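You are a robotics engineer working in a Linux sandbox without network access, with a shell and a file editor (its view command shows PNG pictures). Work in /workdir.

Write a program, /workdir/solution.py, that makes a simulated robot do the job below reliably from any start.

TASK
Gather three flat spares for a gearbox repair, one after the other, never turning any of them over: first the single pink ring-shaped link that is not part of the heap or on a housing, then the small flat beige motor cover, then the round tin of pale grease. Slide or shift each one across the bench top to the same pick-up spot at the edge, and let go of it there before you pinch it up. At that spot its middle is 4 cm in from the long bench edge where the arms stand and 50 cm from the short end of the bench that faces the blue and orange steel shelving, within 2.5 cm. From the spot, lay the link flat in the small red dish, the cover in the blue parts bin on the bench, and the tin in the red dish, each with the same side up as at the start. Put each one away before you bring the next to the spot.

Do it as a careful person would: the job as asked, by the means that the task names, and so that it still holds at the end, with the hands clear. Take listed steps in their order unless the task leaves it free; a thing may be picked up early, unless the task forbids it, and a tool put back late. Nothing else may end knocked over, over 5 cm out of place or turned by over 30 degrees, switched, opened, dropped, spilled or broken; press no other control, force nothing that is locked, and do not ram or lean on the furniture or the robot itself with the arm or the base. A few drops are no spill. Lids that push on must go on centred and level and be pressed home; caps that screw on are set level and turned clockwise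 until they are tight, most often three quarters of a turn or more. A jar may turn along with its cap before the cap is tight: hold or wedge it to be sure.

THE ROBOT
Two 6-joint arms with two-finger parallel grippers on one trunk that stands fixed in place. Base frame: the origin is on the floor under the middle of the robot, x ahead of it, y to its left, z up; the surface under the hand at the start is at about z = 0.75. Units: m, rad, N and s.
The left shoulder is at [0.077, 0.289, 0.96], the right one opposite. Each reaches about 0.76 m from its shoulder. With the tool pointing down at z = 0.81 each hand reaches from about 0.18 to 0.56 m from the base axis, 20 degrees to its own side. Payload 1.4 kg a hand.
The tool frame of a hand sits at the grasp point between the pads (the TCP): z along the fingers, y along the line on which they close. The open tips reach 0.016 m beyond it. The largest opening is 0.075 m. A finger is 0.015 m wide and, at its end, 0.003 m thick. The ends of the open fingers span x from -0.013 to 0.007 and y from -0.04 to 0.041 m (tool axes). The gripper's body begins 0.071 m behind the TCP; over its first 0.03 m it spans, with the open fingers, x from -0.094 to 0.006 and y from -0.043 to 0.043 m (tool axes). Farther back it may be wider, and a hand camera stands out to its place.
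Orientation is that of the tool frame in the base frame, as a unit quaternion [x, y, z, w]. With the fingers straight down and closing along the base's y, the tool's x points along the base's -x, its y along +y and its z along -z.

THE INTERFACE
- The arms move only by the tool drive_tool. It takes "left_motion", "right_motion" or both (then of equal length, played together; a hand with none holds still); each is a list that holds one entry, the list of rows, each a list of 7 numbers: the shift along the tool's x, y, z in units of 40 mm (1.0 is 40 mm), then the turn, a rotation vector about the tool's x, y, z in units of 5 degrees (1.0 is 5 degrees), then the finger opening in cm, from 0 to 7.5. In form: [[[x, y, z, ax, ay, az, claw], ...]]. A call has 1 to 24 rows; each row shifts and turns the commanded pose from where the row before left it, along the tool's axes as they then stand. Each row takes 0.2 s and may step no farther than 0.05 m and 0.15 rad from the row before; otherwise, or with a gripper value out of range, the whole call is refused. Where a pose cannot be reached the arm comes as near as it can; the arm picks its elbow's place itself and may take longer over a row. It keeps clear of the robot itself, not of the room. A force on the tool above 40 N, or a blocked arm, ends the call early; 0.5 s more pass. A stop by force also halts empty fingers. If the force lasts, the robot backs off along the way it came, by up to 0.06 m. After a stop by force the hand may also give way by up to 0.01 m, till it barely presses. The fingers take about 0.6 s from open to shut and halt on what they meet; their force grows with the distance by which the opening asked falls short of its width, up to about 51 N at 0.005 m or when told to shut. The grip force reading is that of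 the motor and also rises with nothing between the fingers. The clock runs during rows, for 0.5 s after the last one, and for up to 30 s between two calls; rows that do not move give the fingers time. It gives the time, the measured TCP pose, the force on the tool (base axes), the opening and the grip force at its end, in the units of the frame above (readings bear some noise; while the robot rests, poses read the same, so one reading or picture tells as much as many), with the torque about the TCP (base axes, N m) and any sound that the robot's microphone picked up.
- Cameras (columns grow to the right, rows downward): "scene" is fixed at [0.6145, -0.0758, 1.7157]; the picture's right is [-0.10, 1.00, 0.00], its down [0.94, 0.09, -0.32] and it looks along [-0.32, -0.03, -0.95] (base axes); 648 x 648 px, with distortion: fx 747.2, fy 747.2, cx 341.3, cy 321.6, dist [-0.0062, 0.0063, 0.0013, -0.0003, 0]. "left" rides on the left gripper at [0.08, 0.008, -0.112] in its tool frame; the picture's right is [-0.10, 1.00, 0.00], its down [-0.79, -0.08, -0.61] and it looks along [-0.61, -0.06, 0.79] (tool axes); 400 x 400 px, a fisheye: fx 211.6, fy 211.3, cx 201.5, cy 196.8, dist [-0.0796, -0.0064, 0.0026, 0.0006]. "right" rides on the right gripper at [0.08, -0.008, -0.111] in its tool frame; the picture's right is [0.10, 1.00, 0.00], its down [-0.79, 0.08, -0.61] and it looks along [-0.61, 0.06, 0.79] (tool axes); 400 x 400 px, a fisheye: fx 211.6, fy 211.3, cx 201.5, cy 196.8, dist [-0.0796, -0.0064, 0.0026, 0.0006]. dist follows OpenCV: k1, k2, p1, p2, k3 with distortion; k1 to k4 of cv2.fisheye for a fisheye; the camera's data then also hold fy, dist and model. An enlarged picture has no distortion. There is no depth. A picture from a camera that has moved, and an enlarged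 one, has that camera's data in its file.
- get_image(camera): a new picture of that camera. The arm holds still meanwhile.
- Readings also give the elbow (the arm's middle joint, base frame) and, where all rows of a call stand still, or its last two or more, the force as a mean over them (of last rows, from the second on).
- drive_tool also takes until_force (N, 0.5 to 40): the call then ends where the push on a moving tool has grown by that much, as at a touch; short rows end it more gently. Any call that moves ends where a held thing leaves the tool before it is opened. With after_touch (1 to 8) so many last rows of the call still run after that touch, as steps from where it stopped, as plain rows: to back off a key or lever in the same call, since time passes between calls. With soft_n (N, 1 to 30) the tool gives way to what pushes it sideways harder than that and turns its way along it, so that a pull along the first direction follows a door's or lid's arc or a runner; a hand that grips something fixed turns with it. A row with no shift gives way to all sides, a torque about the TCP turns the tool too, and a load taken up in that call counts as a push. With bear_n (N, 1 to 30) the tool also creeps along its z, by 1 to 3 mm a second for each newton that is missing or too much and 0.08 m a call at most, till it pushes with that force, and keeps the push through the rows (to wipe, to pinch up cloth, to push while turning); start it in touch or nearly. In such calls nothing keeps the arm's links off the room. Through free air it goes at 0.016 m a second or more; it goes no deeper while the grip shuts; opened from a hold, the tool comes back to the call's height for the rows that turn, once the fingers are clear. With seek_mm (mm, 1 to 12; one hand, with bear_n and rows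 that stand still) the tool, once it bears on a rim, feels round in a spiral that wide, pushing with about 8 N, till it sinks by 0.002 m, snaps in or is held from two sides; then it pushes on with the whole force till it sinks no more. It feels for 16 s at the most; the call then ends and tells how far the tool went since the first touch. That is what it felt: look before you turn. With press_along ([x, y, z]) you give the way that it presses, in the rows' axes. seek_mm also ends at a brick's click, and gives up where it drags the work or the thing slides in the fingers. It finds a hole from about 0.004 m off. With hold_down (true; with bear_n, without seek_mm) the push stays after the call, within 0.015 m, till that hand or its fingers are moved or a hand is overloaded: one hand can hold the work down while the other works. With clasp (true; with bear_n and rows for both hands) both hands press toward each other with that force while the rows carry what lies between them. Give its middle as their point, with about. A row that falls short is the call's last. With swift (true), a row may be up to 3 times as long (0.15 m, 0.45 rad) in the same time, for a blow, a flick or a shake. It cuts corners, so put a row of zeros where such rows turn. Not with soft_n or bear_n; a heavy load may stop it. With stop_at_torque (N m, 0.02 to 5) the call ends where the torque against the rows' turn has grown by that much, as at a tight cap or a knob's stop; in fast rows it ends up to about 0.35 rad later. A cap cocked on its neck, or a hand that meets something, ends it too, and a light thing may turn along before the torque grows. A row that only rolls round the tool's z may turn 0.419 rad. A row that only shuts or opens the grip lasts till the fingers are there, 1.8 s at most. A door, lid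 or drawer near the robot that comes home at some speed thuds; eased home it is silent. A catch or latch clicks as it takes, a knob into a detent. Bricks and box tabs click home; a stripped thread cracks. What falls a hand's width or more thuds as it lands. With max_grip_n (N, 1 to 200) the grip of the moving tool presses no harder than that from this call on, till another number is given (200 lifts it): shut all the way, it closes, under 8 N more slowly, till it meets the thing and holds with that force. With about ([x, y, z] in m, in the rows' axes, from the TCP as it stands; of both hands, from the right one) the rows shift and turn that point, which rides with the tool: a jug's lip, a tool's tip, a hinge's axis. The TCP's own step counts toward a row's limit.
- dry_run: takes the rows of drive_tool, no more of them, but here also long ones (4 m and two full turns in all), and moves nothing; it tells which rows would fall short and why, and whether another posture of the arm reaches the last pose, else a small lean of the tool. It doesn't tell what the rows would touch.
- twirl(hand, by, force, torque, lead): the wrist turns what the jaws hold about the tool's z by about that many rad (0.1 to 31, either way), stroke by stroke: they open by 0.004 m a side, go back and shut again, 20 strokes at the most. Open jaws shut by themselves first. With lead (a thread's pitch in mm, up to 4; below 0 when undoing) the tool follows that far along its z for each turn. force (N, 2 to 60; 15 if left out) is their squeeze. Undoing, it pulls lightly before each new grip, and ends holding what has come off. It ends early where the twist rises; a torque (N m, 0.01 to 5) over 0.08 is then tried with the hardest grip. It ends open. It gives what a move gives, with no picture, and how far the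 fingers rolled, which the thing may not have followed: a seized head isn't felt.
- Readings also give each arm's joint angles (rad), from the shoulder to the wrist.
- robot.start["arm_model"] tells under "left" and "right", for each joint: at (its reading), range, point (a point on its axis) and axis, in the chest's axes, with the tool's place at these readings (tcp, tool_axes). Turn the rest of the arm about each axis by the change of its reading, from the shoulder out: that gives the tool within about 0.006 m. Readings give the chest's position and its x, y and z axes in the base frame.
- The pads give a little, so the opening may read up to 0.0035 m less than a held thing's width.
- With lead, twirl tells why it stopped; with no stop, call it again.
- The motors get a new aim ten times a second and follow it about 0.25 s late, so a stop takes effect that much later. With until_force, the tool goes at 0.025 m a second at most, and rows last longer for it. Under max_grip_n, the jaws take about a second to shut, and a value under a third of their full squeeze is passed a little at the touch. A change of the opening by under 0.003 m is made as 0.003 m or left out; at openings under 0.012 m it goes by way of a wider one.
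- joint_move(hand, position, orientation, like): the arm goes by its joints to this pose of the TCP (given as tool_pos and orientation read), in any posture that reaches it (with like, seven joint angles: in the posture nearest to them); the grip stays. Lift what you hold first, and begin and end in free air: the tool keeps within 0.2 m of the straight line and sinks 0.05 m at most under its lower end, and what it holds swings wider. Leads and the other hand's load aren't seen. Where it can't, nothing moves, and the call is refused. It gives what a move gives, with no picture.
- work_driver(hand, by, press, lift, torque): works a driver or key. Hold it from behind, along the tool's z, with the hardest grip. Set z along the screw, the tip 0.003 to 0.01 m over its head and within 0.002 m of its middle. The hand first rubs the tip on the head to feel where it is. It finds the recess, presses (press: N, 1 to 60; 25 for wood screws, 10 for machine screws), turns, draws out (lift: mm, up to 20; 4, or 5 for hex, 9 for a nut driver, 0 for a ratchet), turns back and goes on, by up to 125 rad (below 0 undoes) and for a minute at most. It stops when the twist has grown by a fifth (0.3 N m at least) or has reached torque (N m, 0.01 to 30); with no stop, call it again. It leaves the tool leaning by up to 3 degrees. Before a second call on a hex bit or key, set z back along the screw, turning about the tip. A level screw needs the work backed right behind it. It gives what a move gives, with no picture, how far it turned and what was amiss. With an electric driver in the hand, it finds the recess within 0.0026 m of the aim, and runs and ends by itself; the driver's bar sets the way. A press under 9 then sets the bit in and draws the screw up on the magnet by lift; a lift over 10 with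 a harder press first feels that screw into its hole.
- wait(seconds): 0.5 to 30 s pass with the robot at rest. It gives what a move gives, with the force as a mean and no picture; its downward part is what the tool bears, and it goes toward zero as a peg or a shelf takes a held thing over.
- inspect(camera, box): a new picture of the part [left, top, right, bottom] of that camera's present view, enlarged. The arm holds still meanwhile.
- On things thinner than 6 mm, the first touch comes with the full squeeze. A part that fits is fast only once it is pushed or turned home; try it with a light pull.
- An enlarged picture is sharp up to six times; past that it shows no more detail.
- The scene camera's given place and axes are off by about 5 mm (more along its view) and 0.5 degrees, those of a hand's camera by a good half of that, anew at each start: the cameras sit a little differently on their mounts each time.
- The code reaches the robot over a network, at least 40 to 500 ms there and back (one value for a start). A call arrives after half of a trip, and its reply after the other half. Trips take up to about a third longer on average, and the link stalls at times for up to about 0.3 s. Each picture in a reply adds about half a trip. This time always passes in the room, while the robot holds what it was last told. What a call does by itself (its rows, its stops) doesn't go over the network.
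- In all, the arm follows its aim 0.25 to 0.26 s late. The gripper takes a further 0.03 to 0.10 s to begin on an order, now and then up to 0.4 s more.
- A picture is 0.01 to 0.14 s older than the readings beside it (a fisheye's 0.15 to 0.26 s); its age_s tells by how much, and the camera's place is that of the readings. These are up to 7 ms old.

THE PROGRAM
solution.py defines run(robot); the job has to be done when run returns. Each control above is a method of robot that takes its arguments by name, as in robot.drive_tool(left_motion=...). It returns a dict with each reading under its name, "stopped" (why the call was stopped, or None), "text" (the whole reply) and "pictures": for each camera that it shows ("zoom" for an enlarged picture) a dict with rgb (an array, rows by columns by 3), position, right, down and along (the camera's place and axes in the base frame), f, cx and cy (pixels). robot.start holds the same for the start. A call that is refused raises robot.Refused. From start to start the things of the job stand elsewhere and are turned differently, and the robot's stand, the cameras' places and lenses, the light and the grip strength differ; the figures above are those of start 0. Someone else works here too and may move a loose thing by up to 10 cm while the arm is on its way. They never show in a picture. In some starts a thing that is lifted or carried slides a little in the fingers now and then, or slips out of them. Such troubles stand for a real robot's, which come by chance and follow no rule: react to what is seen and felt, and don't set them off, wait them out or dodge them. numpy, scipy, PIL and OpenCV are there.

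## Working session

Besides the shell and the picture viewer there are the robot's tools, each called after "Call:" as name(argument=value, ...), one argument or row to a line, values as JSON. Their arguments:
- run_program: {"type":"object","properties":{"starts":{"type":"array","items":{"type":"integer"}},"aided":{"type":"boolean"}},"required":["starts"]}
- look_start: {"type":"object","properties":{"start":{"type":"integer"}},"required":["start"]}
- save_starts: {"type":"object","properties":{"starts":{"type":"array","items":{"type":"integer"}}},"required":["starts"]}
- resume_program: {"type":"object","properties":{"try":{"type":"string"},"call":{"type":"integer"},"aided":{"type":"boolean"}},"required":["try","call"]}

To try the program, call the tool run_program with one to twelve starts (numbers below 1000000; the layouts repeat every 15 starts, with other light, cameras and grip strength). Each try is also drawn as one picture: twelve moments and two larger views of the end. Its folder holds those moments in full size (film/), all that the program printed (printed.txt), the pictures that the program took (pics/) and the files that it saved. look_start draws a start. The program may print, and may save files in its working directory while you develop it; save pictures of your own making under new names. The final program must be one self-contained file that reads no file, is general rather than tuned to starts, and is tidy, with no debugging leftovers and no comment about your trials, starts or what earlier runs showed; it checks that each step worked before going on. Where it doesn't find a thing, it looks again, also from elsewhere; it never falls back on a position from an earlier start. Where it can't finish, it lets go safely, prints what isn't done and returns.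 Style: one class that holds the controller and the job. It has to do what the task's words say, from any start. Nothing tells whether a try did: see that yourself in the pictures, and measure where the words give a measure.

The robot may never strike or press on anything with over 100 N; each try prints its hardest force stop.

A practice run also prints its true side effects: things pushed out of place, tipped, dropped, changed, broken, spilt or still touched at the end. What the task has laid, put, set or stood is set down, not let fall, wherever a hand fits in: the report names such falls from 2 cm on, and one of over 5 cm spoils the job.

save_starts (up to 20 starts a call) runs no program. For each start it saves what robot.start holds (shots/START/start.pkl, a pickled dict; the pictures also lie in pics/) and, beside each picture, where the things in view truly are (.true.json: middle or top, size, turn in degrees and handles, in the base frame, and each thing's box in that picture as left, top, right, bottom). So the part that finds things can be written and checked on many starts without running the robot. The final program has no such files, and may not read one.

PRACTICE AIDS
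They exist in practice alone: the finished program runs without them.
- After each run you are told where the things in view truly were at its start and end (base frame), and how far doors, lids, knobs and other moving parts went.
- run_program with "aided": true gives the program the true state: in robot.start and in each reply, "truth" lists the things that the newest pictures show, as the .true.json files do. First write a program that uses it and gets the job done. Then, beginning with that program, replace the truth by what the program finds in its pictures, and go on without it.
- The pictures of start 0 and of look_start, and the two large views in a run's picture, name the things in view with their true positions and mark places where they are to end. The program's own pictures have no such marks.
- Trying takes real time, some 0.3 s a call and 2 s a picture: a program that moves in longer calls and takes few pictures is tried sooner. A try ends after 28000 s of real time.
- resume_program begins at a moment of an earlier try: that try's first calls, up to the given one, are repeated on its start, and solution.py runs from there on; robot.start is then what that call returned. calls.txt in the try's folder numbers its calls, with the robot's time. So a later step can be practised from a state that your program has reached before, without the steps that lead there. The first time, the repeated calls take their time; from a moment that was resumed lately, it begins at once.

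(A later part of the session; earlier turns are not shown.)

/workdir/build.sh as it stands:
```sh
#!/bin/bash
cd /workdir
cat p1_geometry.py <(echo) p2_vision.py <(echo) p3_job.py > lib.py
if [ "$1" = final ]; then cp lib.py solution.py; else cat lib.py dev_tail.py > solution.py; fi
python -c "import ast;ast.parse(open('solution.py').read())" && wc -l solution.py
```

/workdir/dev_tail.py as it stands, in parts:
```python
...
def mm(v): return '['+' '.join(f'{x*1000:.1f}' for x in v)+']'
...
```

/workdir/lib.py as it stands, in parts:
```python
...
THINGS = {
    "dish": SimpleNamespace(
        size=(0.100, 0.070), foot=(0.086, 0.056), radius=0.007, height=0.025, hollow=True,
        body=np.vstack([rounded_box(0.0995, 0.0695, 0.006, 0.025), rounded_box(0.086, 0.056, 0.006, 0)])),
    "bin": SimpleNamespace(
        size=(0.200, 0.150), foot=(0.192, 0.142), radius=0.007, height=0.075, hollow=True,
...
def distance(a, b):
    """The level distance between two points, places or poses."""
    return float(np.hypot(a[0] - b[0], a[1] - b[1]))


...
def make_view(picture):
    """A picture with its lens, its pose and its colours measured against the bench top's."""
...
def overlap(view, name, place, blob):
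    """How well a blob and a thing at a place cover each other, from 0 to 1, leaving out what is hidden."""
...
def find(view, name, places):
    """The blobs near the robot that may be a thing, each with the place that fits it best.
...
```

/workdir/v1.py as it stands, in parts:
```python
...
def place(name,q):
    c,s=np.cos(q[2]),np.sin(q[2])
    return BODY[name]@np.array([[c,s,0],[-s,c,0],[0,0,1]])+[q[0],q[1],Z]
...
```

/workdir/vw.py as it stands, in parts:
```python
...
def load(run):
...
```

```bash
cd /workdir && python summ.py runs/024_start*; grep -h "prepare spot" runs/024_start*/dev.txt | sed 's/.*spot err//' | tr '\n' ' '
```

```text
024_start165 t581 F11 | link -21,7,z756,t0 cover -15,59,z760,t0 tin 14,-3,z764,t0 | moved dish 0/0 bin 0/0 
     sli link err 3 lift 3 tilt 2
     put link @64 !! the left hand stopped (stopped in row 3 (left hand): the held thing le -> [ 296. -103.  752.] t0
     sli link err 2 lift 2 tilt 0  put link drop 0 z 756 t0/1  sli cover err 3 lift 1 tilt 2  put cover drop 2 z 760 t0/1  sli tin err 7 lift 1 tilt 1
     put tin @287 !! the left hand stopped (stopped in row 7 (left hand): the held thing le -> [305. -94. 760.] t0
     sli tin err 3 lift 1 tilt 0  put tin drop 0 z 764 t0/2
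024_start167 t301 F11 | link -26,3,z756,t0 cover -14,-26,z760,t0 tin 12,-1,z764,t0 | moved dish 1/0 bin 0/0 
     sli link err 4 lift 1 tilt 1  put link drop 1 z 756 t0/2  sli cover err 8 lift 2 tilt 1  put cover drop 1 z 760 t0/3  sli tin err 0 lift 0 tilt 1  put tin drop 0 z 764 t0/2
024_start168 t438 F14 | link -23,6,z756,t0 cover 1,-44,z760,t0 tin 10,3,z764,t0 | moved dish 3/1 bin 0/0 
     sli link err 11 lift 0 tilt 1  put link drop 0 z 756 t0/2  sli cover err 13 lift 1 tilt 1  put cover drop 0 z 760 t0/2  sli tin err 12 lift 1 tilt 1  put tin drop 3 z 764 t0/2
024_start169 t332 F11 | link -28,6,z756,t0 cover -1,32,z760,t0 tin 2,0,z764,t0 | moved dish 0/0 bin 0/0 
     sli link err 3 lift 0 tilt 1  put link drop 1 z 756 t0/2  sli cover err 4 lift 3 tilt 1  put cover drop 1 z 760 t0/4  sli tin err 1 lift 2 tilt 1  put tin drop 1 z 764 t0/1
024_start170 t483 F12 | link 25,-7,z756,t0 cover -44,32,z760,t0 tin -9,1,z764,t0 | moved dish 2/0 bin 0/0 
     sli link err 4 lift 3 tilt 2  put link drop 0 z 756 t0/1  sli cover err 3 lift 1 tilt 1
     put cover @143 !! the right hand stopped (stopped in row 16 (right hand): the held thing -> [348. -44. 756.] t0
     sli cover err 4 lift 1 tilt 3  put cover drop 4 z 760 t0/4  sli tin err 6 lift 0 tilt 1  put tin drop 0 z 764 t0/1
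024_start171 t433 F10 | link 19,-7,z756,t0 cover -15,51,z760,t0 tin -16,3,z764,t0 | moved dish 1/0 bin 0/0 
     sli link err 6 lift 0 tilt 1
     put link @68 !! the left hand stopped (stopped in row 7 (left hand): the held thing le -> [368.   3. 752.] t0
     sli link err 7 lift 0 tilt 0  put link drop 1 z 756 t0/2  sli cover err 3 lift 3 tilt 0  put cover drop 3 z 760 t0/1  sli tin err 2 lift 0 tilt 1
     put tin @293 !! the left hand stopped (stopped in row 6 (left hand): the held thing le -> [343.   5. 760.] t0
     sli tin err 4 lift 0 tilt 1  put tin drop 1 z 764 t0/2
024_start172 t332 F13 | link -25,2,z756,t0 cover -2,40,z760,t0 tin 12,1,z764,t0 | moved dish 2/0 bin 0/0 
     sli link err 4 lift 1 tilt 2  put link drop 0 z 756 t0/1  sli cover err 6 lift 3 tilt 1  put cover drop 1 z 760 t0/4  sli tin err 2 lift 1 tilt 2  put tin drop 0 z 764 t0/3
024_start174 t337 F10 | link 22,-1,z756,t0 cover 2,-51,z760,t0 tin -16,-5,z764,t0 | moved dish 1/-1 bin 0/0 
     sli link err 3 lift 0 tilt 1  put link drop 2 z 756 t0/1  sli cover err 3 lift 1 tilt 2  put cover drop 3 z 760 t0/1  sli tin err 1 lift 0 tilt 1  put tin drop 0 z 764 t0/3
024_start175 t332 F11 | link 21,-5,z756,t0 cover 4,-41,z760,t0 tin -11,-3,z764,t0 | moved dish 0/0 bin 0/0 
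     sli link err 2 lift 0 tilt 4  put link drop 3 z 756 t0/1
     sli cover @122 !! the left hand stopped (stopped in row 2 (left hand): the held thing le -> [259. -11. 757.] t0
     sli cover err 6 lift 3 tilt 0  put cover drop 4 z 760 t0/1  sli tin err 1 lift 3 tilt 1  put tin drop 3 z 764 t0/2
024_start177 t345 F11 | link 24,-1,z756,t0 cover -3,49,z760,t0 tin -10,2,z764,t0 | moved dish 2/-1 bin 0/0 
     sli link err 3 lift 2 tilt 1  put link drop 0 z 756 t0/2  sli cover err 5 lift 2 tilt 1  put cover drop 5 z 760 t0/2  sli tin err 3 lift 3 tilt 2  put tin drop 2 z 764 t0/1
024_start178 t400 F12 | link 24,-3,z756,t0 cover 14,11,z760,t0 tin -11,1,z764,t0 | moved dish 1/0 bin 0/0 
     sli link err 11 lift 3 tilt 2  put link drop 1 z 756 t0/2  sli cover err 6 lift 1 tilt 0  put cover drop 1 z 760 t0/3  sli tin err 2 lift 1 tilt 1
     put tin @223 !! the left hand stopped (stopped in row 13 (left hand): the held thing l -> [364.  -9. 760.] t0
     sli tin err 2 lift 1 tilt 3  put tin drop 0 z 764 t0/2
024_start179 t322 F11 | link 22,-3,z756,t0 cover 24,36,z760,t0 tin -16,5,z764,t0 | moved dish 0/0 bin 0/0 
     sli link err 1 lift 0 tilt 1
     put link @83 !! the left hand stopped (stopped in row 3 (left hand): the held thing le -> [427.  42. 756.] t0
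     sli cover err 4 lift 3 tilt 2  put cover drop 0 z 760 t0/1  sli tin err 4 lift 0 tilt 1  put tin drop 5 z 764 t0/1
 [-1.5 -1.9] (2.0s)  [-0.8 2.2] (1.9s)  [-0.5 -11.7] (1.8s)  [1.1 -1.1] (1.6s)  [1.9 2.5] (2.0s)  [-1.3 4.0] (2.1s)  [-1.1 5.3] (2.0s)  [-2.6 -2.8] (2.1s)  [0.6 1.3] (2.0s)  [0.3 -3.1] (1.6s)  [0.8 4.6] (1.9s)  [1.8 -0.4] (3.1s) 
```

```bash
cd /workdir && for s in 165 170 171 175 178 179; do echo "--- $s"; grep -B3 -A2 "held thing left the tool; the commanded pose is now the measured one *\(|.*\)\?$" runs/024_start$s/dev.txt | grep "^    [0-9]" | sed 's/stopped in row \([0-9]*\).*measured one/LEFT row \1/' | cut -c1-190; done
```

```text
--- 165
    93 t134 l n2 [309.9 -104.2 751.7 -70 17] lag [-0.9 -0.6 3.8] g13.3/4 F [0 1 1]   |link [296.0 -103.0 752.0] y79 t1
    94 t136 l n23 [308.7 -97.7 760.7 -69 16] lag [-174.6 -88.0 -33.9] g0.0/39 F [0 0 0] LEFT row 3 
    95 wait 1 
    303 t460 l n2 [307.4 -111.1 757.7 -99 17] lag [0.0 -2.6 4.5] g41.2/6 F [-1  2  1]   |tin [295.0 -105.0 760.0] y-91 t0
    304 t463 l n24 [346.6 -79.6 771.3 -91 16] lag [-152.4 -101.3 -31.3] g25.3/0 F [-4  4 -1] LEFT row 7  |tin [305.0 -94.0 760.0] y-91 t0
    305 wait 1 
--- 170
    159 t233 r n2 [246.3 -5.4 752.9 90 12] lag [-0.4 2.0 5.4] g36.7/8 F [1 2 2]   |cover [248.0 2.0 757.0] y-89 t1
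    160 t238 r n24 [361.4 -62.7 792.2 62 12] lag [-167.9 79.9 -54.9] g15.2/0 F [ 0  2 -1] LEFT row 16  |cover [348.0 -44.0 756.0] y-112 t0
    161 wait 1 
--- 171
    86 t92 l n2 [344.3 -14.2 752.0 -24 22] lag [-1.9 -2.7 3.3] g14.4/5 F [-1  0  2]   |link [345.0 2.0 752.0] y-51 t0
    87 t94 l n23 [387.9 -9.4 772.9 -32 22] lag [-142.4 -61.6 -22.1] g0.0/40 F [ 0 -1  0] LEFT row 7  |link [368.0 3.0 752.0] y-60 t0
    88 wait 1 
    307 t342 l n2 [341.8 -9.3 760.9 -124 28] lag [1.5 -2.6 4.6] g41.0/7 F [-3  3  2]   |tin [347.0 2.0 760.0] y-132 t0
    308 t345 l n24 [376.6 -2.2 778.8 -111 28] lag [-189.8 -58.7 -24.7] g10.6/0 F [ 0  0 -1] LEFT row 6  |tin [343.0 5.0 760.0] y-133 t0
    309 wait 1 
--- 175
    136 t140 l n2 [269.0 27.1 754.0 -82 0] lag [2.1 0.5 2.0] g38.6/6 F [-2  3  1]   |cover [266.0 25.0 756.0] y89 t0
    137 t141 l n2 [265.7 12.4 754.3 -82 0] lag [2.4 0.4 2.8] g38.6/7 F [-2  4  1]   |cover [262.0 10.0 756.0] y89 t0
    138 t142 l n2 [263.4 -0.7 754.5 -82 0] lag [1.5 0.5 3.8] g38.4/5 F [-2  4  1]   |cover [260.0 -2.0 756.0] y90 t0
    139 t143 l n2 [264.0 -14.5 753.0 -82 1] lag [2.4 0.1 3.3] g36.5/7 F [1 0 0] LEFT row 2  |cover [259.0 -11.0 757.0] y98 t0
    140 wait 1 
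--- 178
    241 t296 l n2 [309.9 -39.6 758.9 -103 22] lag [2.1 -2.0 4.0] g41.1/8 F [-2  3  1]   |tin [300.0 -49.0 760.0] y-95 t0
    242 t299 l n24 [405.0 19.2 780.7 -63 22] lag [-89.7 -57.2 -22.3] g25.3/0 F [-2  2  0] LEFT row 13  |tin [364.0 -9.0 760.0] y-74 t0
    243 wait 1 
--- 179
    109 t113 l n2 [410.7 44.2 788.6 -8 -0] lag [-3.3 -0.3 -2.7] g14.3/7 F [-5  2  0]   |link [424.0 41.0 791.0] y142 t1
    110 t114 l n3 [415.4 41.7 785.1 -8 0] lag [0.5 -2.0 5.3] g14.3/6 F [-2  1  1]   |link [428.0 39.0 788.0] y142 t0
    111 t115 l n1 [413.4 43.2 780.4 -8 0] lag [0.6 -1.1 3.6] g14.3/7 F [ 0 -1  2]   |link [426.0 40.0 783.0] y142 t1
    112 t116 l n3 [412.5 43.5 771.8 -7 0] lag [0.4 -0.6 3.8] g0.0/31 F [ 1 -2  1] LEFT row 3  |link [427.0 42.0 756.0] y142 t0
    113 wait 1 
```

```bash
cd /workdir && for s in "165 283 306" "171 288 310" "171 70 89"; do set -- $s; echo "--- $s"; awk -v a=$2 -v b=$3 '/^    [0-9]+ /{c=$1} c>=a&&c<=b' runs/024_start$1/dev.txt | sed 's/stopped in row \([0-9]*\).*measured one/LEFT row \1/' | grep -v "get_image\|survey\|inspect" | cut -c1-170; done; grep -c "held thing left" runs/0{19,20,22,23,24}_start*/dev.txt | grep -v ":0"
```

```text
--- 165 283 306
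    283 t427 l n2 [310.7 -104.0 789.5 -121 -1] lag [-2.3 1.9 -7.0] g67.3/0 F [ 3 -6 -1]  
== withdraw
    284 t428 l n4 [309.8 -102.6 845.2 -121 -1] lag [-3.3 3.3 -9.8] g67.3/0 F [ 2 -4 -1]  
    285 t434 l n22 [251.8 449.4 985.0 -0 0] lag [1.8 -0.6 -0.0] g75.0/0 F [-2 -2 -3]  
== locate
   note tin () True [307.7 -111.9 750.0 81 1] d[10.7 -5.9] cands 0.98/1.01/0.98 (0.0s)
== put_away tin dish
    288 t442 l n24 [309.1 -111.6 803.3 -98 17] lag [1.4 0.3 8.7] g57.0/0 F [0 0 2]  
   align left bin,tin,edge d [-0.1 -6.6 -0.9] shift [9.4 -11.5 -3.5] turn [-0.4 -0.6  0.5]
   note tin (0.004,) True [307.7 -111.9 750.0 81 1] d[10.7 -5.9] cands 0.97/1.03/0.97 (0.0s)
   note tin () True [307.8 -111.8 750.0 81 1] d[10.8 -5.8] cands 0.97/1.03/0.97 (0.0s)
   hover_over left [307.8 -111.8 759.6 -99 17] cost 3.1 (1.4s)
== pinch tin
   plan_approach [0.0 0.0 20.0] (0.0s)
    291 t445 l n2 [307.0 -114.8 796.0 -99 17] lag [0.1 -0.1 3.2] g57.0/0 F [-3  6  1]  
    292 t446 l n2 [307.5 -114.3 793.2 -99 17] lag [0.2 -1.4 5.9] g57.0/0 F [ 3 -2  2]  
    293 t447 l n2 [307.3 -112.9 789.3 -99 18] lag [-0.2 -1.6 6.5] g57.0/0 F [ 0 -1  2]  
    294 t449 l n1 [307.7 -113.1 786.8 -99 18] lag [-0.1 -2.4 7.3] g57.0/0 F [0 0 1]  
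    295 t450 l n1 [307.6 -111.8 782.4 -99 18] lag [-0.3 -1.9 5.9] g57.0/0 F [0 0 2]  
    296 t451 l n1 [307.8 -112.0 780.1 -99 18] lag [-0.1 -2.1 6.6] g57.0/0 F [ 0 -2  2]  
    297 t452 l n2 [307.7 -111.8 773.2 -99 18] lag [-0.2 -2.0 6.5] g57.0/0 F [0 1 1]  
    298 t453 l n2 [308.0 -112.7 768.5 -99 18] lag [0.1 -2.9 6.3] g57.0/0 F [0 0 2]  
    299 t454 l n1 [308.3 -112.6 765.2 -99 18] lag [0.5 -3.4 6.0] g57.0/0 F [0 0 2]  
    300 t456 l n1 [307.9 -112.3 763.2 -99 18] lag [0.4 -3.6 7.0] g57.0/0 F [-1  0  2]  
    301 t457 l n1 [307.1 -111.8 759.5 -99 18] lag [-0.3 -3.4 6.3] g57.0/0 F [0 0 2]  
   note tin () True [308.8 -111.0 750.0 31 1] d[11.8 -5.0] cands 0.98/0.90/0.98 (0.0s)
    303 t460 l n2 [307.4 -111.1 757.7 -99 17] lag [0.0 -2.6 4.5] g41.2/6 F [-1  2  1]   |tin [295.0 -105.0 760.0] y-91 t0
== carry tin
    304 t463 l n24 [346.6 -79.6 771.3 -91 16] lag [-152.4 -101.3 -31.3] g25.3/0 F [-4  4 -1] LEFT row 7  |tin [305.0 -94.0 760.0] y-91 t0
    305 wait 1 
  !! carry the left hand stopped (LEFT row 7)
  !! put_away the left hand stopped (LEFT row 7)
== withdraw
    306 t467 l n5 [344.9 -77.8 848.4 -91 16] lag [-1.7 1.8 -6.6] g0.0/28 F [ 0  1 -2]  
--- 171 288 310
    288 t317 l n2 [342.6 -9.3 759.2 -33 1] lag [0.9 0.8 0.5] g55.2/0 F [ 0 -1 -1]  
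    289 t318 l n5 [341.8 -6.0 789.0 -33 0] lag [-2.4 1.6 -7.7] g55.2/0 F [-2  1 -2]  
    290 t319 l n2 [341.8 -6.0 789.0 -33 0] lag [-2.4 1.6 -7.7] g67.2/0 F [-1  1 -2]  
== withdraw
    291 t321 l n4 [343.2 -6.2 847.5 -33 0] lag [-1.0 1.4 -7.5] g67.2/0 F [ 0  0 -2]  
    292 t325 l n19 [248.6 447.8 983.6 0 0] lag [-1.4 -2.2 -1.4] g74.9/0 F [-2 -2 -2]  
== locate
== put_away tin dish
    294 t331 l n20 [346.2 -8.5 801.7 -123 28] lag [3.1 1.1 6.2] g57.1/0 F [0 0 2]  
   align left bin,tin,edge d [-3.1 -2.1 -0.8] shift [-7.5 -19.2 -4.2] turn [-0.3 -0.7 -0.3]
   note tin (0.004,) True [343.1 -9.5 750.0 147 1] d[-4.9 -10.5] cands 0.97/1.05/0.97 0.76/0.96/0.68 0.62/1.12/0.59 (0.2s)
   note tin () True [343.0 -9.5 750.0 50 1] d[-5.0 -10.5] cands 0.97/1.05/0.97 0.76/0.96/0.68 0.62/1.12/0.59 (0.2s)
   hover_over left [343.0 -9.5 760.6 -123 28] cost 3.7 (1.4s)
== pinch tin
   plan_approach [0.0 0.0 20.0] (0.0s)
    297 t333 l n2 [342.9 -11.5 792.8 -123 28] lag [2.9 -0.4 4.8] g57.1/0 F [0 0 2]  
    298 t334 l n2 [343.6 -11.9 789.2 -123 28] lag [3.6 -2.0 5.3] g57.1/0 F [0 0 0]  
    299 t334 l n1 [342.5 -9.9 786.0 -123 28] lag [2.8 -1.4 5.1] g57.1/0 F [ 0 -1  2]  
    300 t335 l n1 [342.3 -10.4 782.4 -123 28] lag [2.4 -2.2 4.5] g57.1/0 F [-3  2  2]  
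    301 t336 l n2 [342.9 -10.3 776.0 -123 28] lag [2.5 -2.6 5.3] g57.1/0 F [0 0 2]  
    302 t337 l n2 [343.0 -10.0 770.2 -123 28] lag [2.5 -2.8 4.7] g57.1/0 F [-1  0  2]  
    303 t338 l n1 [342.7 -9.7 766.7 -123 28] lag [2.3 -2.7 4.4] g57.1/0 F [-1  0  2]  
    304 t339 l n1 [343.5 -9.8 765.0 -123 28] lag [2.9 -3.0 5.7] g57.1/0 F [-1  0  3]  
    305 t339 l n1 [342.6 -9.2 762.3 -123 28] lag [2.3 -2.6 6.0] g57.1/0 F [0 0 2]  
   note tin () True [345.8 -8.0 750.0 169 1] d[-2.2 -9.0] cands 0.94/0.98/0.94 (0.1s)
    307 t342 l n2 [341.8 -9.3 760.9 -124 28] lag [1.5 -2.6 4.6] g41.0/7 F [-3  3  2]   |tin [347.0 2.0 760.0] y-132 t0
== carry tin
    308 t345 l n24 [376.6 -2.2 778.8 -111 28] lag [-189.8 -58.7 -24.7] g10.6/0 F [ 0  0 -1] LEFT row 6  |tin [343.0 5.0 760.0] y-133 t0
    309 wait 1 
  !! carry the left hand stopped (LEFT row 6)
  !! put_away the left hand stopped (LEFT row 6)
== withdraw
    310 t348 l n5 [374.5 1.3 847.7 -111 28] lag [-2.1 3.5 -7.3] g0.0/33 F [-1  0 -4]  
--- 171 70 89
   align left dish,link,cover,tin,edge d [-5.6 -0.5 4.6] shift [-7.8 -17.1 1.5] turn [-1.5 -2.1 -0.9]
   note link (0.004,) True [340.3 -10.6 750.0 -39 1] d[-5.7 -15.6] cands 0.89/1.11/0.89 (0.1s)
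   note link () True [338.5 -9.9 750.0 -40 1] d[-7.5 -14.9] cands 0.89/1.11/0.89 (0.1s)
   hover_over left [344.0 -13.6 752.1 -24 22] cost 6.3 (1.5s)
== pinch link
   plan_approach [0.0 0.0 11.0] (0.0s)
    72 t80 l n3 [343.4 -15.2 785.6 -25 22] lag [0.7 -2.2 4.8] g28.6/0 F [0 0 2]  
    73 t81 l n2 [343.3 -14.0 778.0 -24 22] lag [0.2 -2.0 4.7] g28.6/0 F [0 0 3]  
    74 t82 l n2 [343.8 -13.9 773.0 -24 22] lag [0.2 -2.2 4.6] g28.6/0 F [ 1 -1  2]  
    75 t83 l n1 [343.2 -13.0 769.1 -24 22] lag [-0.5 -1.5 4.0] g28.6/0 F [-2  3  2]  
    76 t84 l n1 [343.3 -13.7 765.5 -24 22] lag [-0.9 -1.8 3.4] g28.6/0 F [-1  0  1]  
    77 t84 l n1 [343.5 -13.7 762.9 -25 22] lag [-1.2 -1.9 3.8] g28.6/0 F [-2  0  2]  
    78 t85 l n1 [344.3 -14.2 759.4 -24 22] lag [-0.7 -2.4 3.9] g28.6/0 F [-1  0  1]  
    79 t86 l n1 [343.9 -13.9 757.5 -24 22] lag [-0.9 -2.5 5.0] g28.6/0 F [ 1 -1  1]  
    80 t86 l n1 [343.7 -13.2 753.7 -24 22] lag [-1.2 -2.0 4.2] g28.6/0 F [-1 -1  1]  
    81 t87 l n1 [343.3 -13.8 752.2 -24 22] lag [-1.8 -2.4 5.7] g28.6/0 F [0 1 4]  
    82 t88 l n1 [343.7 -13.6 752.2 -24 22] lag [-1.8 -2.3 8.7] g28.6/0 F [-2  2  5]  
    83 t89 l n1 [343.7 -13.6 752.1 -24 22] lag [-2.1 -2.3 11.6] g28.6/0 F [-1  2  8]  
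    84 t90 l n1 [343.7 -13.6 752.5 -24 22] lag [-2.0 -2.4 3.4] g28.6/0 F [-1  0  2]  
   touch left dz 0.4
   note link () True [339.6 -9.1 750.0 -41 1] d[-6.4 -14.1] cands 0.82/1.06/0.82 (0.1s)
    86 t92 l n2 [344.3 -14.2 752.0 -24 22] lag [-1.9 -2.7 3.3] g14.4/5 F [-1  0  2]   |link [345.0 2.0 752.0] y-51 t0
== carry link
    87 t94 l n23 [387.9 -9.4 772.9 -32 22] lag [-142.4 -61.6 -22.1] g0.0/40 F [ 0 -1  0] LEFT row 7  |link [368.0 3.0 752.0] y-60 t0
    88 wait 1 
  !! carry the left hand stopped (LEFT row 7)
  !! put_away the left hand stopped (LEFT row 7)
== withdraw
    89 t98 l n5 [385.4 -7.6 845.4 -32 21] lag [-2.5 1.8 -9.6] g0.0/39 F [ 0  0 -2]  
runs/020_start73/dev.txt:3
runs/020_start77/dev.txt:6
runs/022_start97/dev.txt:2
runs/022_start98/dev.txt:3
runs/023_start136/dev.txt:3
runs/023_start151/dev.txt:3
runs/024_start165/dev.txt:6
runs/024_start170/dev.txt:3
runs/024_start171/dev.txt:6
runs/024_start175/dev.txt:2
runs/024_start178/dev.txt:3
runs/024_start179/dev.txt:2
```

```bash
cd /workdir && ls runs/024_start165 | head -20; ls runs/024_start165/pics | head -12; ls runs/024_start165/pics | wc -l; head -12 runs/024_start165/calls.txt | cut -c1-200; ls shots/0 shots/0/pics; python - <<'E'
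import json
for s in (0,15,30,45):
    t=json.load(open(f'/workdir/shots/{s}/pics/000_scene.true.json'))
    t=t if isinstance(t,list) else t.get('things',t)
    print(s,[(x['name'],x.get('centre') or x.get('top')) for x in t if x['name'] in('crank link','motor cover','grease tin','bare bench strip')])
E
cat runs/024_start165/pics/$(ls runs/024_start165/pics | grep scene.json | head -1) | cut -c1-600; cat vw.py
```

```text
calls.txt
dev.txt
film
film.png
log.pkl
pics
printed.txt
solution.py
views.pkl
000_left.json
000_left.png
000_right.json
000_right.png
000_scene.json
000_scene.png
004_scene.json
004_scene.png
005_zoom.json
005_zoom.png
006_zoom.json
006_zoom.png
178
1 3.7 s drive_tool
2 7.0 s drive_tool
3 7.4 s get_image
4 8.1 s inspect
5 9.0 s inspect
6 9.8 s inspect
7 10.6 s inspect
8 11.3 s inspect
9 13.9 s drive_tool
10 14.2 s get_image
11 14.9 s inspect
12 15.5 s get_image
shots/0:
pics
start.pkl

shots/0/pics:
000_left.json
000_left.png
000_left.true.json
000_right.json
000_right.png
000_right.true.json
000_scene.json
000_scene.png
000_scene.true.json
0 [('crank link', [0.416, -0.078, 0.752]), ('bare bench strip', [0.395, 0.25, 0.75]), ('motor cover', [0.291, -0.013, 0.756]), ('grease tin', [0.35, 0.065, 0.76])]
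15 [('crank link', [0.416, -0.078, 0.752]), ('bare bench strip', [0.395, 0.25, 0.75]), ('motor cover', [0.291, -0.012, 0.756]), ('grease tin', [0.35, 0.065, 0.76])]
30 [('crank link', [0.416, -0.078, 0.752]), ('bare bench strip', [0.395, 0.25, 0.75]), ('motor cover', [0.291, -0.013, 0.756]), ('grease tin', [0.35, 0.065, 0.76])]
45 [('crank link', [0.416, -0.078, 0.752]), ('bare bench strip', [0.395, 0.25, 0.75]), ('motor cover', [0.291, -0.013, 0.756]), ('grease tin', [0.35, 0.065, 0.76])]
{"position": [0.686, -0.165, 1.6848], "right": [0.2594, 0.9658, 0.0], "down": [0.894, -0.2401, -0.3782], "along": [-0.3653, 0.0981, -0.9257], "f": 637.6, "cx": 341.3, "cy": 321.6, "fy": 637.6, "dist": [-0.0062, 0.0063, 0.0013, -0.0003, 0], "model": "radial", "age_s": 0.025}
import pickle, numpy as np, cv2
from replay import attach
import lib
def load(run):
    L=pickle.load(open(run+'/log.pkl','rb')); attach(L,run); V=pickle.load(open(run+'/views.pkl','rb')); cache={}
    def view(rec):
        k=rec[1]; cam,p=list(L[k][2]['pictures'].items())[0]
        if k not in cache:
            cache.clear(); cache[k]=w=lib.make_view(p)
            if cam in('left','right'):
                r=[x[2] for x in L[:k] if cam+'_tool_pos' in x[2]][-1]; ax=lib.Rotation.from_quat(r[cam+'_orientation']).as_matrix()
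                lib.hide(w,np.array(r[cam+'_tool_pos'])+ax@lib.TIP_IN_TOOL+lib.finger_points(r[cam+'_finger_gap']+.004)@(ax@lib.HAND_TO_TOOL).T)
        v=cache[k]; v.position,v.axes=rec[3].copy(),rec[4].copy(); v.rgb=p['rgb']; v.cam=cam; v.call=k; return v
    return L,V,view
```

```bash
cd /workdir && cat > judge.py <<'E'
"""judge.py RUNDIR... : from the scene pictures of a run, where each spare was seen lying free, against the true spot"""
import sys, json, glob, re, os, numpy as np, cv2
from lib import *
NAME={'crank link':'link','motor cover':'cover','grease tin':'tin','reject dish':'dish','pin bin':'bin'}
def pic(path):
    p=json.load(open(path[:-4]+'.json')); p['rgb']=cv2.imread(path)[...,::-1]; return make_view(p)
for run in sys.argv[1:]:
    s=int(run.rstrip('/').split('start')[-1]); t=json.load(open(f'shots/{s%15}/pics/000_scene.true.json')); t=t if isinstance(t,list) else t['things']
    T={NAME[x['name']]:np.array((x.get('centre') or x['top'])[:2]) for x in t if x['name'] in NAME}
    strip=[x['top'] for x in t if 'strip' in x['name']][0]; spot=np.array([strip[0]-.095,strip[1]-.35])
    files=sorted(glob.glob(run+'/pics/*_scene.png'),key=lambda f:int(os.path.basename(f).split('_')[0]))
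    v=pic(files[1]); P={}
    for n in THINGS:
        b=[b for b in find(v,n,P) if n in T and distance(b.place,T[n])<0.05]
        if b: P[n]=max(b,key=lambda b:b.overlap).place
    offs=np.array([P[n][:2]-T[n] for n in('link','cover','tin') if n in P]); off=np.median(offs,axis=0)
    last={}
    for f in files[1:]:
        v=pic(f)
        for n in('link','cover','tin'):
            for b in find(v,n,{k:P[k] for k in('dish','bin') if k in P}):
                d=b.place[:2]-off-spot
                if b.overlap>0.6 and b.share>0.8 and np.hypot(*d)<0.06 and all(overlap(v,o,np.r_[b.place[:3],a,1],b)<b.overlap for o in('cover','tin') if o!=n for a in(0,.8,1.6,2.4)):
                    last.setdefault(n,[]).append((int(os.path.basename(f).split('_')[0]),int(round(np.hypot(*d)*1000))))
    print(os.path.basename(run.rstrip('/')),'offset spread',np.round(np.ptp(offs,axis=0)*1000).astype(int),' | '.join(f'{n} '+' '.join(f'{d}mm@{c}' for c,d in last.get(n,[])[-3:]) for n in('link','cover','tin')))
E
time python judge.py runs/024_start{165,168,171,178}
```

```text
024_start165 offset spread [3 2] link 5mm@125 2mm@156 5mm@159 | cover 5mm@234 | tin 7mm@345 3mm@375 4mm@377
024_start168 offset spread [3 2] link 12mm@77 | cover 13mm@179 13mm@181 | tin 13mm@284
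024_start171 offset spread [1 2] link 6mm@79 17mm@109 6mm@153 | cover 1mm@232 | tin 9mm@346 9mm@350 3mm@375
024_start178 offset spread [5 0] link 10mm@77 | cover 8mm@162 | tin 2mm@252 1mm@313
real	0m22.565s
user	0m22.480s
sys	0m0.136s
```

```bash
cd /workdir && ./build.sh final && awk 'length>120' solution.py | wc -l; grep -n -i "truth\|open(\|pickle\|trial\|debug\|earlier\|start [0-9]" solution.py; python -m pyflakes solution.py 2>&1 | head; grep -n "^class\|^def run\|print(" solution.py; cp solution.py final_candidate_1.py
```

```text
1296 solution.py
0
python3.13: No module named pyflakes
675:class SpareGatherer:
701:            print(f"Cannot go on: {trouble}.")
705:            print(f"The {name} {'lies' if done else 'is NOT put away'} in the {container}.")
732:                print(f"Trouble with the {name}: {trouble}.")
872:                print(f"The {hand} hand could not withdraw: {trouble}.")
1295:def run(robot):
```

Call:
run_program(
  starts=[1005,1006,1007,1008,1009,1010,1011,1012,1013,1014],
  aided=false,
)

```text
start 1005: the program ran to its end; ended at 565 s after 404 calls; force stops 1, the hardest at 40 N; side effects: none; picture: runs/025_start1005/film.png
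truly, at the start (base frame, m): crank link middle [0.416, -0.078, 0.752], turned 80.0 degrees; bare bench strip top [0.395, 0.25, 0.75], turned 90.0 degrees; reject dish top [0.484, 0.013, 0.754], turned 74.0 degrees; motor cover middle [0.291, -0.012, 0.756], turned -152.0 degrees; pin bin top [0.555, -0.252, 0.754], turned 93.0 degrees; grease tin middle [0.35, 0.065, 0.76], turned -95.0 degrees; reject dish middle [0.484, 0.013, 0.762], turned 74.0 degrees; pin bin middle [0.555, -0.252, 0.787], turned 93.0 degrees; marker pen middle [0.66, -0.02, 0.759], turned 102.0 degrees
truly, at the end (base frame, m): crank link middle [0.477, -0.006, 0.756], turned 134.0 degrees; bare bench strip top [0.395, 0.25, 0.75], turned 90.0 degrees; reject dish top [0.485, 0.014, 0.754], turned 74.0 degrees; motor cover middle [0.513, -0.256, 0.76], turned -177.0 degrees; pin bin top [0.555, -0.252, 0.754], turned 93.0 degrees; grease tin middle [0.491, 0.028, 0.764], turned -131.0 degrees; pin bin middle [0.555, -0.252, 0.787], turned 93.0 degrees; bare housing middle [0.611, 0.396, 0.761], turned 81.0 degrees
truly, parts that move: count key slides from 0 (shut) to 2 (open) mm: -0 at the start, -0 to -0 on the way, -0 at the end; contact arm turns from -4 (shut) to 100 (open) degrees: 100 at the start, 100 to 100 on the way, 100 at the end
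Trouble with the link: it is not between the fingers.
Trouble with the link: the left hand stopped (stopped in row 1 (left hand): the force on the tool passed its limit at 40 N (the readings are from after the stop); the commanded pose is now the measured one).
Trouble with the link: the fingers do not hold it.
The link lies in the dish.
The cover lies in the bin.
The tin lies in the dish.

start 1006: the program ran to its end; ended at 386 s after 323 calls; force stops 0; side effects: none; picture: runs/025_start1006/film.png
truly, at the start (base frame, m): crank link middle [0.449, -0.081, 0.752], turned 90.0 degrees; bare bench strip top [0.395, 0.3, 0.75], turned 90.0 degrees; reject dish top [0.488, -0.008, 0.754], turned -75.0 degrees; motor cover middle [0.39, -0.049, 0.756], turned -35.0 degrees; pin bin top [0.535, -0.21, 0.754], turned 101.0 degrees; grease tin middle [0.322, 0.156, 0.76], turned 158.0 degrees; reject dish middle [0.488, -0.008, 0.762], turned -75.0 degrees; pin bin middle [0.535, -0.21, 0.787], turned 101.0 degrees; marker pen middle [0.66, 0.03, 0.759], turned 102.0 degrees
truly, at the end (base frame, m): crank link middle [0.494, -0.025, 0.756], turned 1.0 degrees; bare bench strip top [0.395, 0.3, 0.75], turned 90.0 degrees; reject dish top [0.49, -0.006, 0.754], turned -74.0 degrees; motor cover middle [0.491, -0.22, 0.76], turned -169.0 degrees; pin bin top [0.535, -0.21, 0.754], turned 101.0 degrees; grease tin middle [0.486, 0.004, 0.764], turned 135.0 degrees; bare housing middle [0.611, 0.446, 0.761], turned 81.0 degrees; pin bin middle [0.535, -0.21, 0.787], turned 101.0 degrees
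truly, parts that move: count key slides from 0 (shut) to 2 (open) mm: -0 at the start, -0 to -0 on the way, -0 at the end; zero key slides from 0 (shut) to 2 (open) mm: -0 at the start, -0 to -0 on the way, -0 at the end; contact arm turns from -4 (shut) to 100 (open) degrees: 100 at the start, 100 to 100 on the way, 100 at the end
The link lies in the dish.
The cover lies in the bin.
The tin lies in the dish.

start 1007: the program ran to its end; ended at 351 s after 302 calls; force stops 0; side effects: none; picture: runs/025_start1007/film.png
truly, at the start (base frame, m): crank link middle [0.466, -0.073, 0.752], turned -53.0 degrees; bare bench strip top [0.445, 0.3, 0.75], turned 90.0 degrees; reject dish top [0.535, 0.091, 0.754], turned 3.0 degrees; motor cover middle [0.383, 0.011, 0.756], turned -143.0 degrees; pin bin top [0.606, -0.209, 0.754], turned 1.0 degrees; grease tin middle [0.385, 0.112, 0.76], turned -42.0 degrees; reject dish middle [0.535, 0.091, 0.762], turned 3.0 degrees; pin bin middle [0.606, -0.209, 0.787], turned 1.0 degrees
truly, at the end (base frame, m): crank link middle [0.511, 0.093, 0.756], turned 65.0 degrees; bare bench strip top [0.445, 0.3, 0.75], turned 90.0 degrees; reject dish top [0.535, 0.091, 0.754], turned 3.0 degrees; motor cover middle [0.592, -0.236, 0.76], turned -178.0 degrees; pin bin top [0.606, -0.209, 0.754], turned 1.0 degrees; grease tin middle [0.548, 0.094, 0.764], turned 5.0 degrees
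truly, parts that move: count key slides from 0 (shut) to 2 (open) mm: -0 at the start, -0 to -0 on the way, -0 at the end; zero key slides from 0 (shut) to 2 (open) mm: -0 at the start, -0 to -0 on the way, -0 at the end; contact arm turns from -4 (shut) to 100 (open) degrees: 100 at the start, 100 to 100 on the way, 100 at the end
The link lies in the dish.
The cover lies in the bin.
The tin lies in the dish.

start 1008: the program ran to its end; ended at 318 s after 275 calls; force stops 0; side effects: none; picture: runs/025_start1008/film.png
truly, at the start (base frame, m): crank link middle [0.313, -0.159, 0.752], turned -90.0 degrees; bare bench strip top [0.345, 0.25, 0.75], turned 90.0 degrees; reject dish top [0.426, -0.05, 0.754], turned 170.0 degrees; motor cover middle [0.257, 0.021, 0.756], turned -39.0 degrees; pin bin top [0.484, -0.285, 0.754], turned -74.0 degrees; grease tin middle [0.289, 0.094, 0.76], turned -31.0 degrees; pin bin middle [0.484, -0.285, 0.787], turned -74.0 degrees; reject dish middle [0.426, -0.05, 0.762], turned 170.0 degrees; marker pen middle [0.61, -0.02, 0.759], turned 102.0 degrees; rubber stamp middle [0.65, -0.37, 0.789], turned -180.0 degrees; ink pad middle [0.575, -0.475, 0.758], turned 90.0 degrees
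truly, at the end (base frame, m): crank link middle [0.448, -0.06, 0.756], turned -132.0 degrees; bare bench strip top [0.345, 0.25, 0.75], turned 90.0 degrees; reject dish top [0.429, -0.05, 0.754], turned 170.0 degrees; motor cover middle [0.455, -0.295, 0.76], turned 16.0 degrees; pin bin top [0.484, -0.285, 0.754], turned -74.0 degrees; grease tin middle [0.412, -0.043, 0.764], turned -15.0 degrees; pin bin middle [0.484, -0.285, 0.787], turned -74.0 degrees; bare housing middle [0.561, 0.396, 0.761], turned 81.0 degrees; ink pad middle [0.575, -0.475, 0.758], turned 90.0 degrees
truly, parts that move: count key slides from 0 (shut) to 2 (open) mm: -0 at the start, -0 to -0 on the way, -0 at the end; zero key slides from 0 (shut) to 2 (open) mm: -0 at the start, -0 to -0 on the way, -0 at the end; contact arm turns from -4 (shut) to 100 (open) degrees: 100 at the start, 100 to 100 on the way, 100 at the end
The link lies in the dish.
The cover lies in the bin.
The tin lies in the dish.

start 1009: the program ran to its end; ended at 397 s after 285 calls; force stops 0; side effects: none; picture: runs/025_start1009/film.png
truly, at the start (base frame, m): crank link middle [0.362, -0.142, 0.752], turned -179.0 degrees; bare bench strip top [0.345, 0.3, 0.75], turned 90.0 degrees; reject dish top [0.427, 0.019, 0.754], turned 58.0 degrees; motor cover middle [0.266, 0.013, 0.756], turned 40.0 degrees; pin bin top [0.508, -0.19, 0.754], turned -5.0 degrees; grease tin middle [0.316, 0.084, 0.76], turned 87.0 degrees; pin bin middle [0.508, -0.19, 0.787], turned -5.0 degrees; reject dish middle [0.427, 0.019, 0.762], turned 58.0 degrees; rubber stamp middle [0.65, -0.32, 0.789], turned -180.0 degrees; marker pen middle [0.61, 0.03, 0.759], turned 102.0 degrees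; ink pad middle [0.575, -0.425, 0.758], turned 90.0 degrees
truly, at the end (base frame, m): crank link middle [0.412, 0.0, 0.756], turned 118.0 degrees; bare bench strip top [0.345, 0.3, 0.75], turned 90.0 degrees; reject dish top [0.427, 0.019, 0.754], turned 58.0 degrees; motor cover middle [0.512, -0.153, 0.76], turned -96.0 degrees; pin bin top [0.508, -0.19, 0.754], turned -5.0 degrees; grease tin middle [0.437, 0.025, 0.764], turned -83.0 degrees; bare housing middle [0.561, 0.446, 0.761], turned 81.0 degrees; ink pad middle [0.575, -0.425, 0.758], turned 90.0 degrees; pin bin middle [0.508, -0.19, 0.787], turned -5.0 degrees
truly, parts that move: count key slides from 0 (shut) to 2 (open) mm: -0 at the start, -0 to -0 on the way, -0 at the end; zero key slides from 0 (shut) to 2 (open) mm: -0 at the start, -0 to -0 on the way, -0 at the end; contact arm turns from -4 (shut) to 100 (open) degrees: 100 at the start, 100 to 100 on the way, 100 at the end
The link lies in the dish.
The cover lies in the bin.
The tin lies in the dish.

start 1010: the program ran to its end; ended at 334 s after 252 calls; force stops 0; side effects: none; picture: runs/025_start1010/film.png
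truly, at the start (base frame, m): crank link middle [0.371, -0.053, 0.752], turned -104.0 degrees; bare bench strip top [0.345, 0.35, 0.75], turned 90.0 degrees; reject dish top [0.45, 0.075, 0.754], turned 62.0 degrees; motor cover middle [0.232, 0.078, 0.756], turned -60.0 degrees; pin bin top [0.564, -0.122, 0.754], turned 112.0 degrees; grease tin middle [0.314, 0.101, 0.76], turned -28.0 degrees; reject dish middle [0.45, 0.075, 0.762], turned 62.0 degrees; pin bin middle [0.564, -0.122, 0.787], turned 112.0 degrees; marker pen middle [0.61, 0.08, 0.759], turned 102.0 degrees; rubber stamp middle [0.65, -0.27, 0.789], turned -180.0 degrees; ink pad middle [0.575, -0.375, 0.758], turned 90.0 degrees
truly, at the end (base frame, m): crank link middle [0.47, 0.096, 0.756], turned -58.0 degrees; bare bench strip top [0.345, 0.35, 0.75], turned 90.0 degrees; reject dish top [0.451, 0.077, 0.754], turned 62.0 degrees; motor cover middle [0.526, -0.14, 0.76], turned -158.0 degrees; pin bin top [0.564, -0.122, 0.754], turned 112.0 degrees; grease tin middle [0.447, 0.066, 0.764], turned -96.0 degrees; bare housing middle [0.561, 0.496, 0.761], turned 81.0 degrees; ink pad middle [0.575, -0.375, 0.758], turned 90.0 degrees
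truly, parts that move: count key slides from 0 (shut) to 2 (open) mm: -0 at the start, -0 to -0 on the way, -0 at the end; zero key slides from 0 (shut) to 2 (open) mm: -0 at the start, -0 to -0 on the way, -0 at the end; contact arm turns from -4 (shut) to 100 (open) degrees: 100 at the start, 100 to 100 on the way, 100 at the end
The link lies in the dish.
The cover lies in the bin.
The tin lies in the dish.

start 1011: the program ran to its end; ended at 332 s after 286 calls; force stops 0; side effects: none; picture: runs/025_start1011/film.png
truly, at the start (base frame, m): crank link middle [0.477, 0.056, 0.752], turned -47.0 degrees; bare bench strip top [0.445, 0.35, 0.75], turned 90.0 degrees; reject dish top [0.555, 0.071, 0.754], turned -179.0 degrees; motor cover middle [0.391, 0.071, 0.756], turned 20.0 degrees; pin bin top [0.637, -0.109, 0.754], turned 100.0 degrees; grease tin middle [0.419, 0.226, 0.76], turned -131.0 degrees; reject dish middle [0.555, 0.071, 0.762], turned -179.0 degrees; pin bin middle [0.637, -0.109, 0.787], turned 100.0 degrees
truly, at the end (base frame, m): crank link middle [0.542, 0.069, 0.756], turned -88.0 degrees; bare bench strip top [0.445, 0.35, 0.75], turned 90.0 degrees; reject dish top [0.559, 0.069, 0.754], turned -179.0 degrees; motor cover middle [0.586, -0.134, 0.76], turned 11.0 degrees; pin bin top [0.637, -0.109, 0.754], turned 100.0 degrees; grease tin middle [0.574, 0.068, 0.764], turned -103.0 degrees
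truly, parts that move: count key slides from 0 (shut) to 2 (open) mm: -0 at the start, -0 to -0 on the way, -0 at the end; zero key slides from 0 (shut) to 2 (open) mm: -0 at the start, -0 to -0 on the way, -0 at the end; contact arm turns from -4 (shut) to 100 (open) degrees: 100 at the start, 100 to 100 on the way, 100 at the end
The link lies in the dish.
The cover lies in the bin.
The tin lies in the dish.

start 1012: the program ran to its end; ended at 392 s after 285 calls; force stops 0; side effects: none; picture: runs/025_start1012/film.png
truly, at the start (base frame, m): crank link middle [0.436, -0.006, 0.752], turned 150.0 degrees; bare bench strip top [0.395, 0.3, 0.75], turned 90.0 degrees; reject dish top [0.494, 0.077, 0.754], turned 21.0 degrees; motor cover middle [0.339, 0.055, 0.756], turned -74.0 degrees; pin bin top [0.615, -0.157, 0.754], turned 97.0 degrees; grease tin middle [0.334, 0.164, 0.76], turned 25.0 degrees; reject dish middle [0.494, 0.077, 0.762], turned 21.0 degrees; pin bin middle [0.615, -0.157, 0.787], turned 97.0 degrees; marker pen middle [0.66, 0.03, 0.759], turned 102.0 degrees
truly, at the end (base frame, m): crank link middle [0.474, 0.069, 0.756], turned 82.0 degrees; bare bench strip top [0.395, 0.3, 0.75], turned 90.0 degrees; reject dish top [0.495, 0.077, 0.754], turned 21.0 degrees; motor cover middle [0.572, -0.164, 0.76], turned -172.0 degrees; pin bin top [0.615, -0.157, 0.754], turned 97.0 degrees; grease tin middle [0.506, 0.086, 0.764], turned 96.0 degrees; bare housing middle [0.611, 0.446, 0.761], turned 81.0 degrees
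truly, parts that move: count key slides from 0 (shut) to 2 (open) mm: -0 at the start, -0 to -0 on the way, -0 at the end; zero key slides from 0 (shut) to 2 (open) mm: -0 at the start, -0 to -0 on the way, -0 at the end; contact arm turns from -4 (shut) to 100 (open) degrees: 100 at the start, 100 to 100 on the way, 100 at the end
The link lies in the dish.
The cover lies in the bin.
The tin lies in the dish.

start 1013: the program ran to its end; ended at 342 s after 269 calls; force stops 0; side effects: none; picture: runs/025_start1013/film.png
truly, at the start (base frame, m): crank link middle [0.37, -0.091, 0.752], turned -95.0 degrees; bare bench strip top [0.345, 0.3, 0.75], turned 90.0 degrees; reject dish top [0.455, 0.132, 0.754], turned 29.0 degrees; motor cover middle [0.265, 0.083, 0.756], turned 77.0 degrees; pin bin top [0.511, -0.14, 0.754], turned -84.0 degrees; grease tin middle [0.312, 0.195, 0.76], turned 73.0 degrees; reject dish middle [0.455, 0.132, 0.762], turned 29.0 degrees; pin bin middle [0.511, -0.14, 0.787], turned -84.0 degrees; marker pen middle [0.61, 0.03, 0.759], turned 102.0 degrees; bare housing middle [0.561, 0.446, 0.761], turned 81.0 degrees
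truly, at the end (base frame, m): crank link middle [0.476, 0.145, 0.756], turned -86.0 degrees; bare bench strip top [0.345, 0.3, 0.75], turned 90.0 degrees; reject dish top [0.455, 0.132, 0.754], turned 29.0 degrees; motor cover middle [0.468, -0.147, 0.76], turned 5.0 degrees; pin bin top [0.511, -0.14, 0.754], turned -84.0 degrees; grease tin middle [0.444, 0.13, 0.764], turned 98.0 degrees; bare housing middle [0.561, 0.446, 0.761], turned 81.0 degrees; ink pad middle [0.575, -0.425, 0.758], turned 90.0 degrees
truly, parts that move: count key slides from 0 (shut) to 2 (open) mm: -0 at the start, -0 to -0 on the way, -0 at the end; zero key slides from 0 (shut) to 2 (open) mm: -0 at the start, -0 to -0 on the way, -0 at the end
The link lies in the dish.
The cover lies in the bin.
The tin lies in the dish.

start 1014: the program ran to its end; ended at 447 s after 372 calls; force stops 0; side effects: none; picture: runs/025_start1014/film.png
truly, at the start (base frame, m): crank link middle [0.45, 0.001, 0.752], turned 6.0 degrees; bare bench strip top [0.395, 0.35, 0.75], turned 90.0 degrees; reject dish top [0.493, 0.095, 0.754], turned 114.0 degrees; motor cover middle [0.403, 0.184, 0.756], turned 95.0 degrees; pin bin top [0.603, -0.123, 0.754], turned -106.0 degrees; grease tin middle [0.396, 0.282, 0.76], turned 78.0 degrees; reject dish middle [0.493, 0.095, 0.762], turned 114.0 degrees; marker pen middle [0.66, 0.08, 0.759], turned 102.0 degrees; ink pad middle [0.625, -0.375, 0.758], turned 90.0 degrees
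truly, at the end (base frame, m): crank link middle [0.497, 0.122, 0.756], turned -6.0 degrees; bare bench strip top [0.395, 0.35, 0.75], turned 90.0 degrees; reject dish top [0.501, 0.098, 0.754], turned 113.0 degrees; motor cover middle [0.559, -0.111, 0.76], turned -2.0 degrees; pin bin top [0.603, -0.123, 0.754], turned -106.0 degrees; grease tin middle [0.503, 0.088, 0.764], turned -167.0 degrees; bare housing middle [0.611, 0.496, 0.761], turned 81.0 degrees
truly, parts that move: zero key slides from 0 (shut) to 2 (open) mm: -0 at the start, -0 to -0 on the way, -0 at the end; count key slides from 0 (shut) to 2 (open) mm: -0 at the start, -0 to -0 on the way, -0 at the end; contact arm turns from -4 (shut) to 100 (open) degrees: 100 at the start, 100 to 100 on the way, 100 at the end
Trouble with the link: the left hand stopped (stopped in row 1 (left hand): the held thing left the tool; the commanded pose is now the measured one).
The link lies in the dish.
The cover lies in the bin.
The tin lies in the dish.
```

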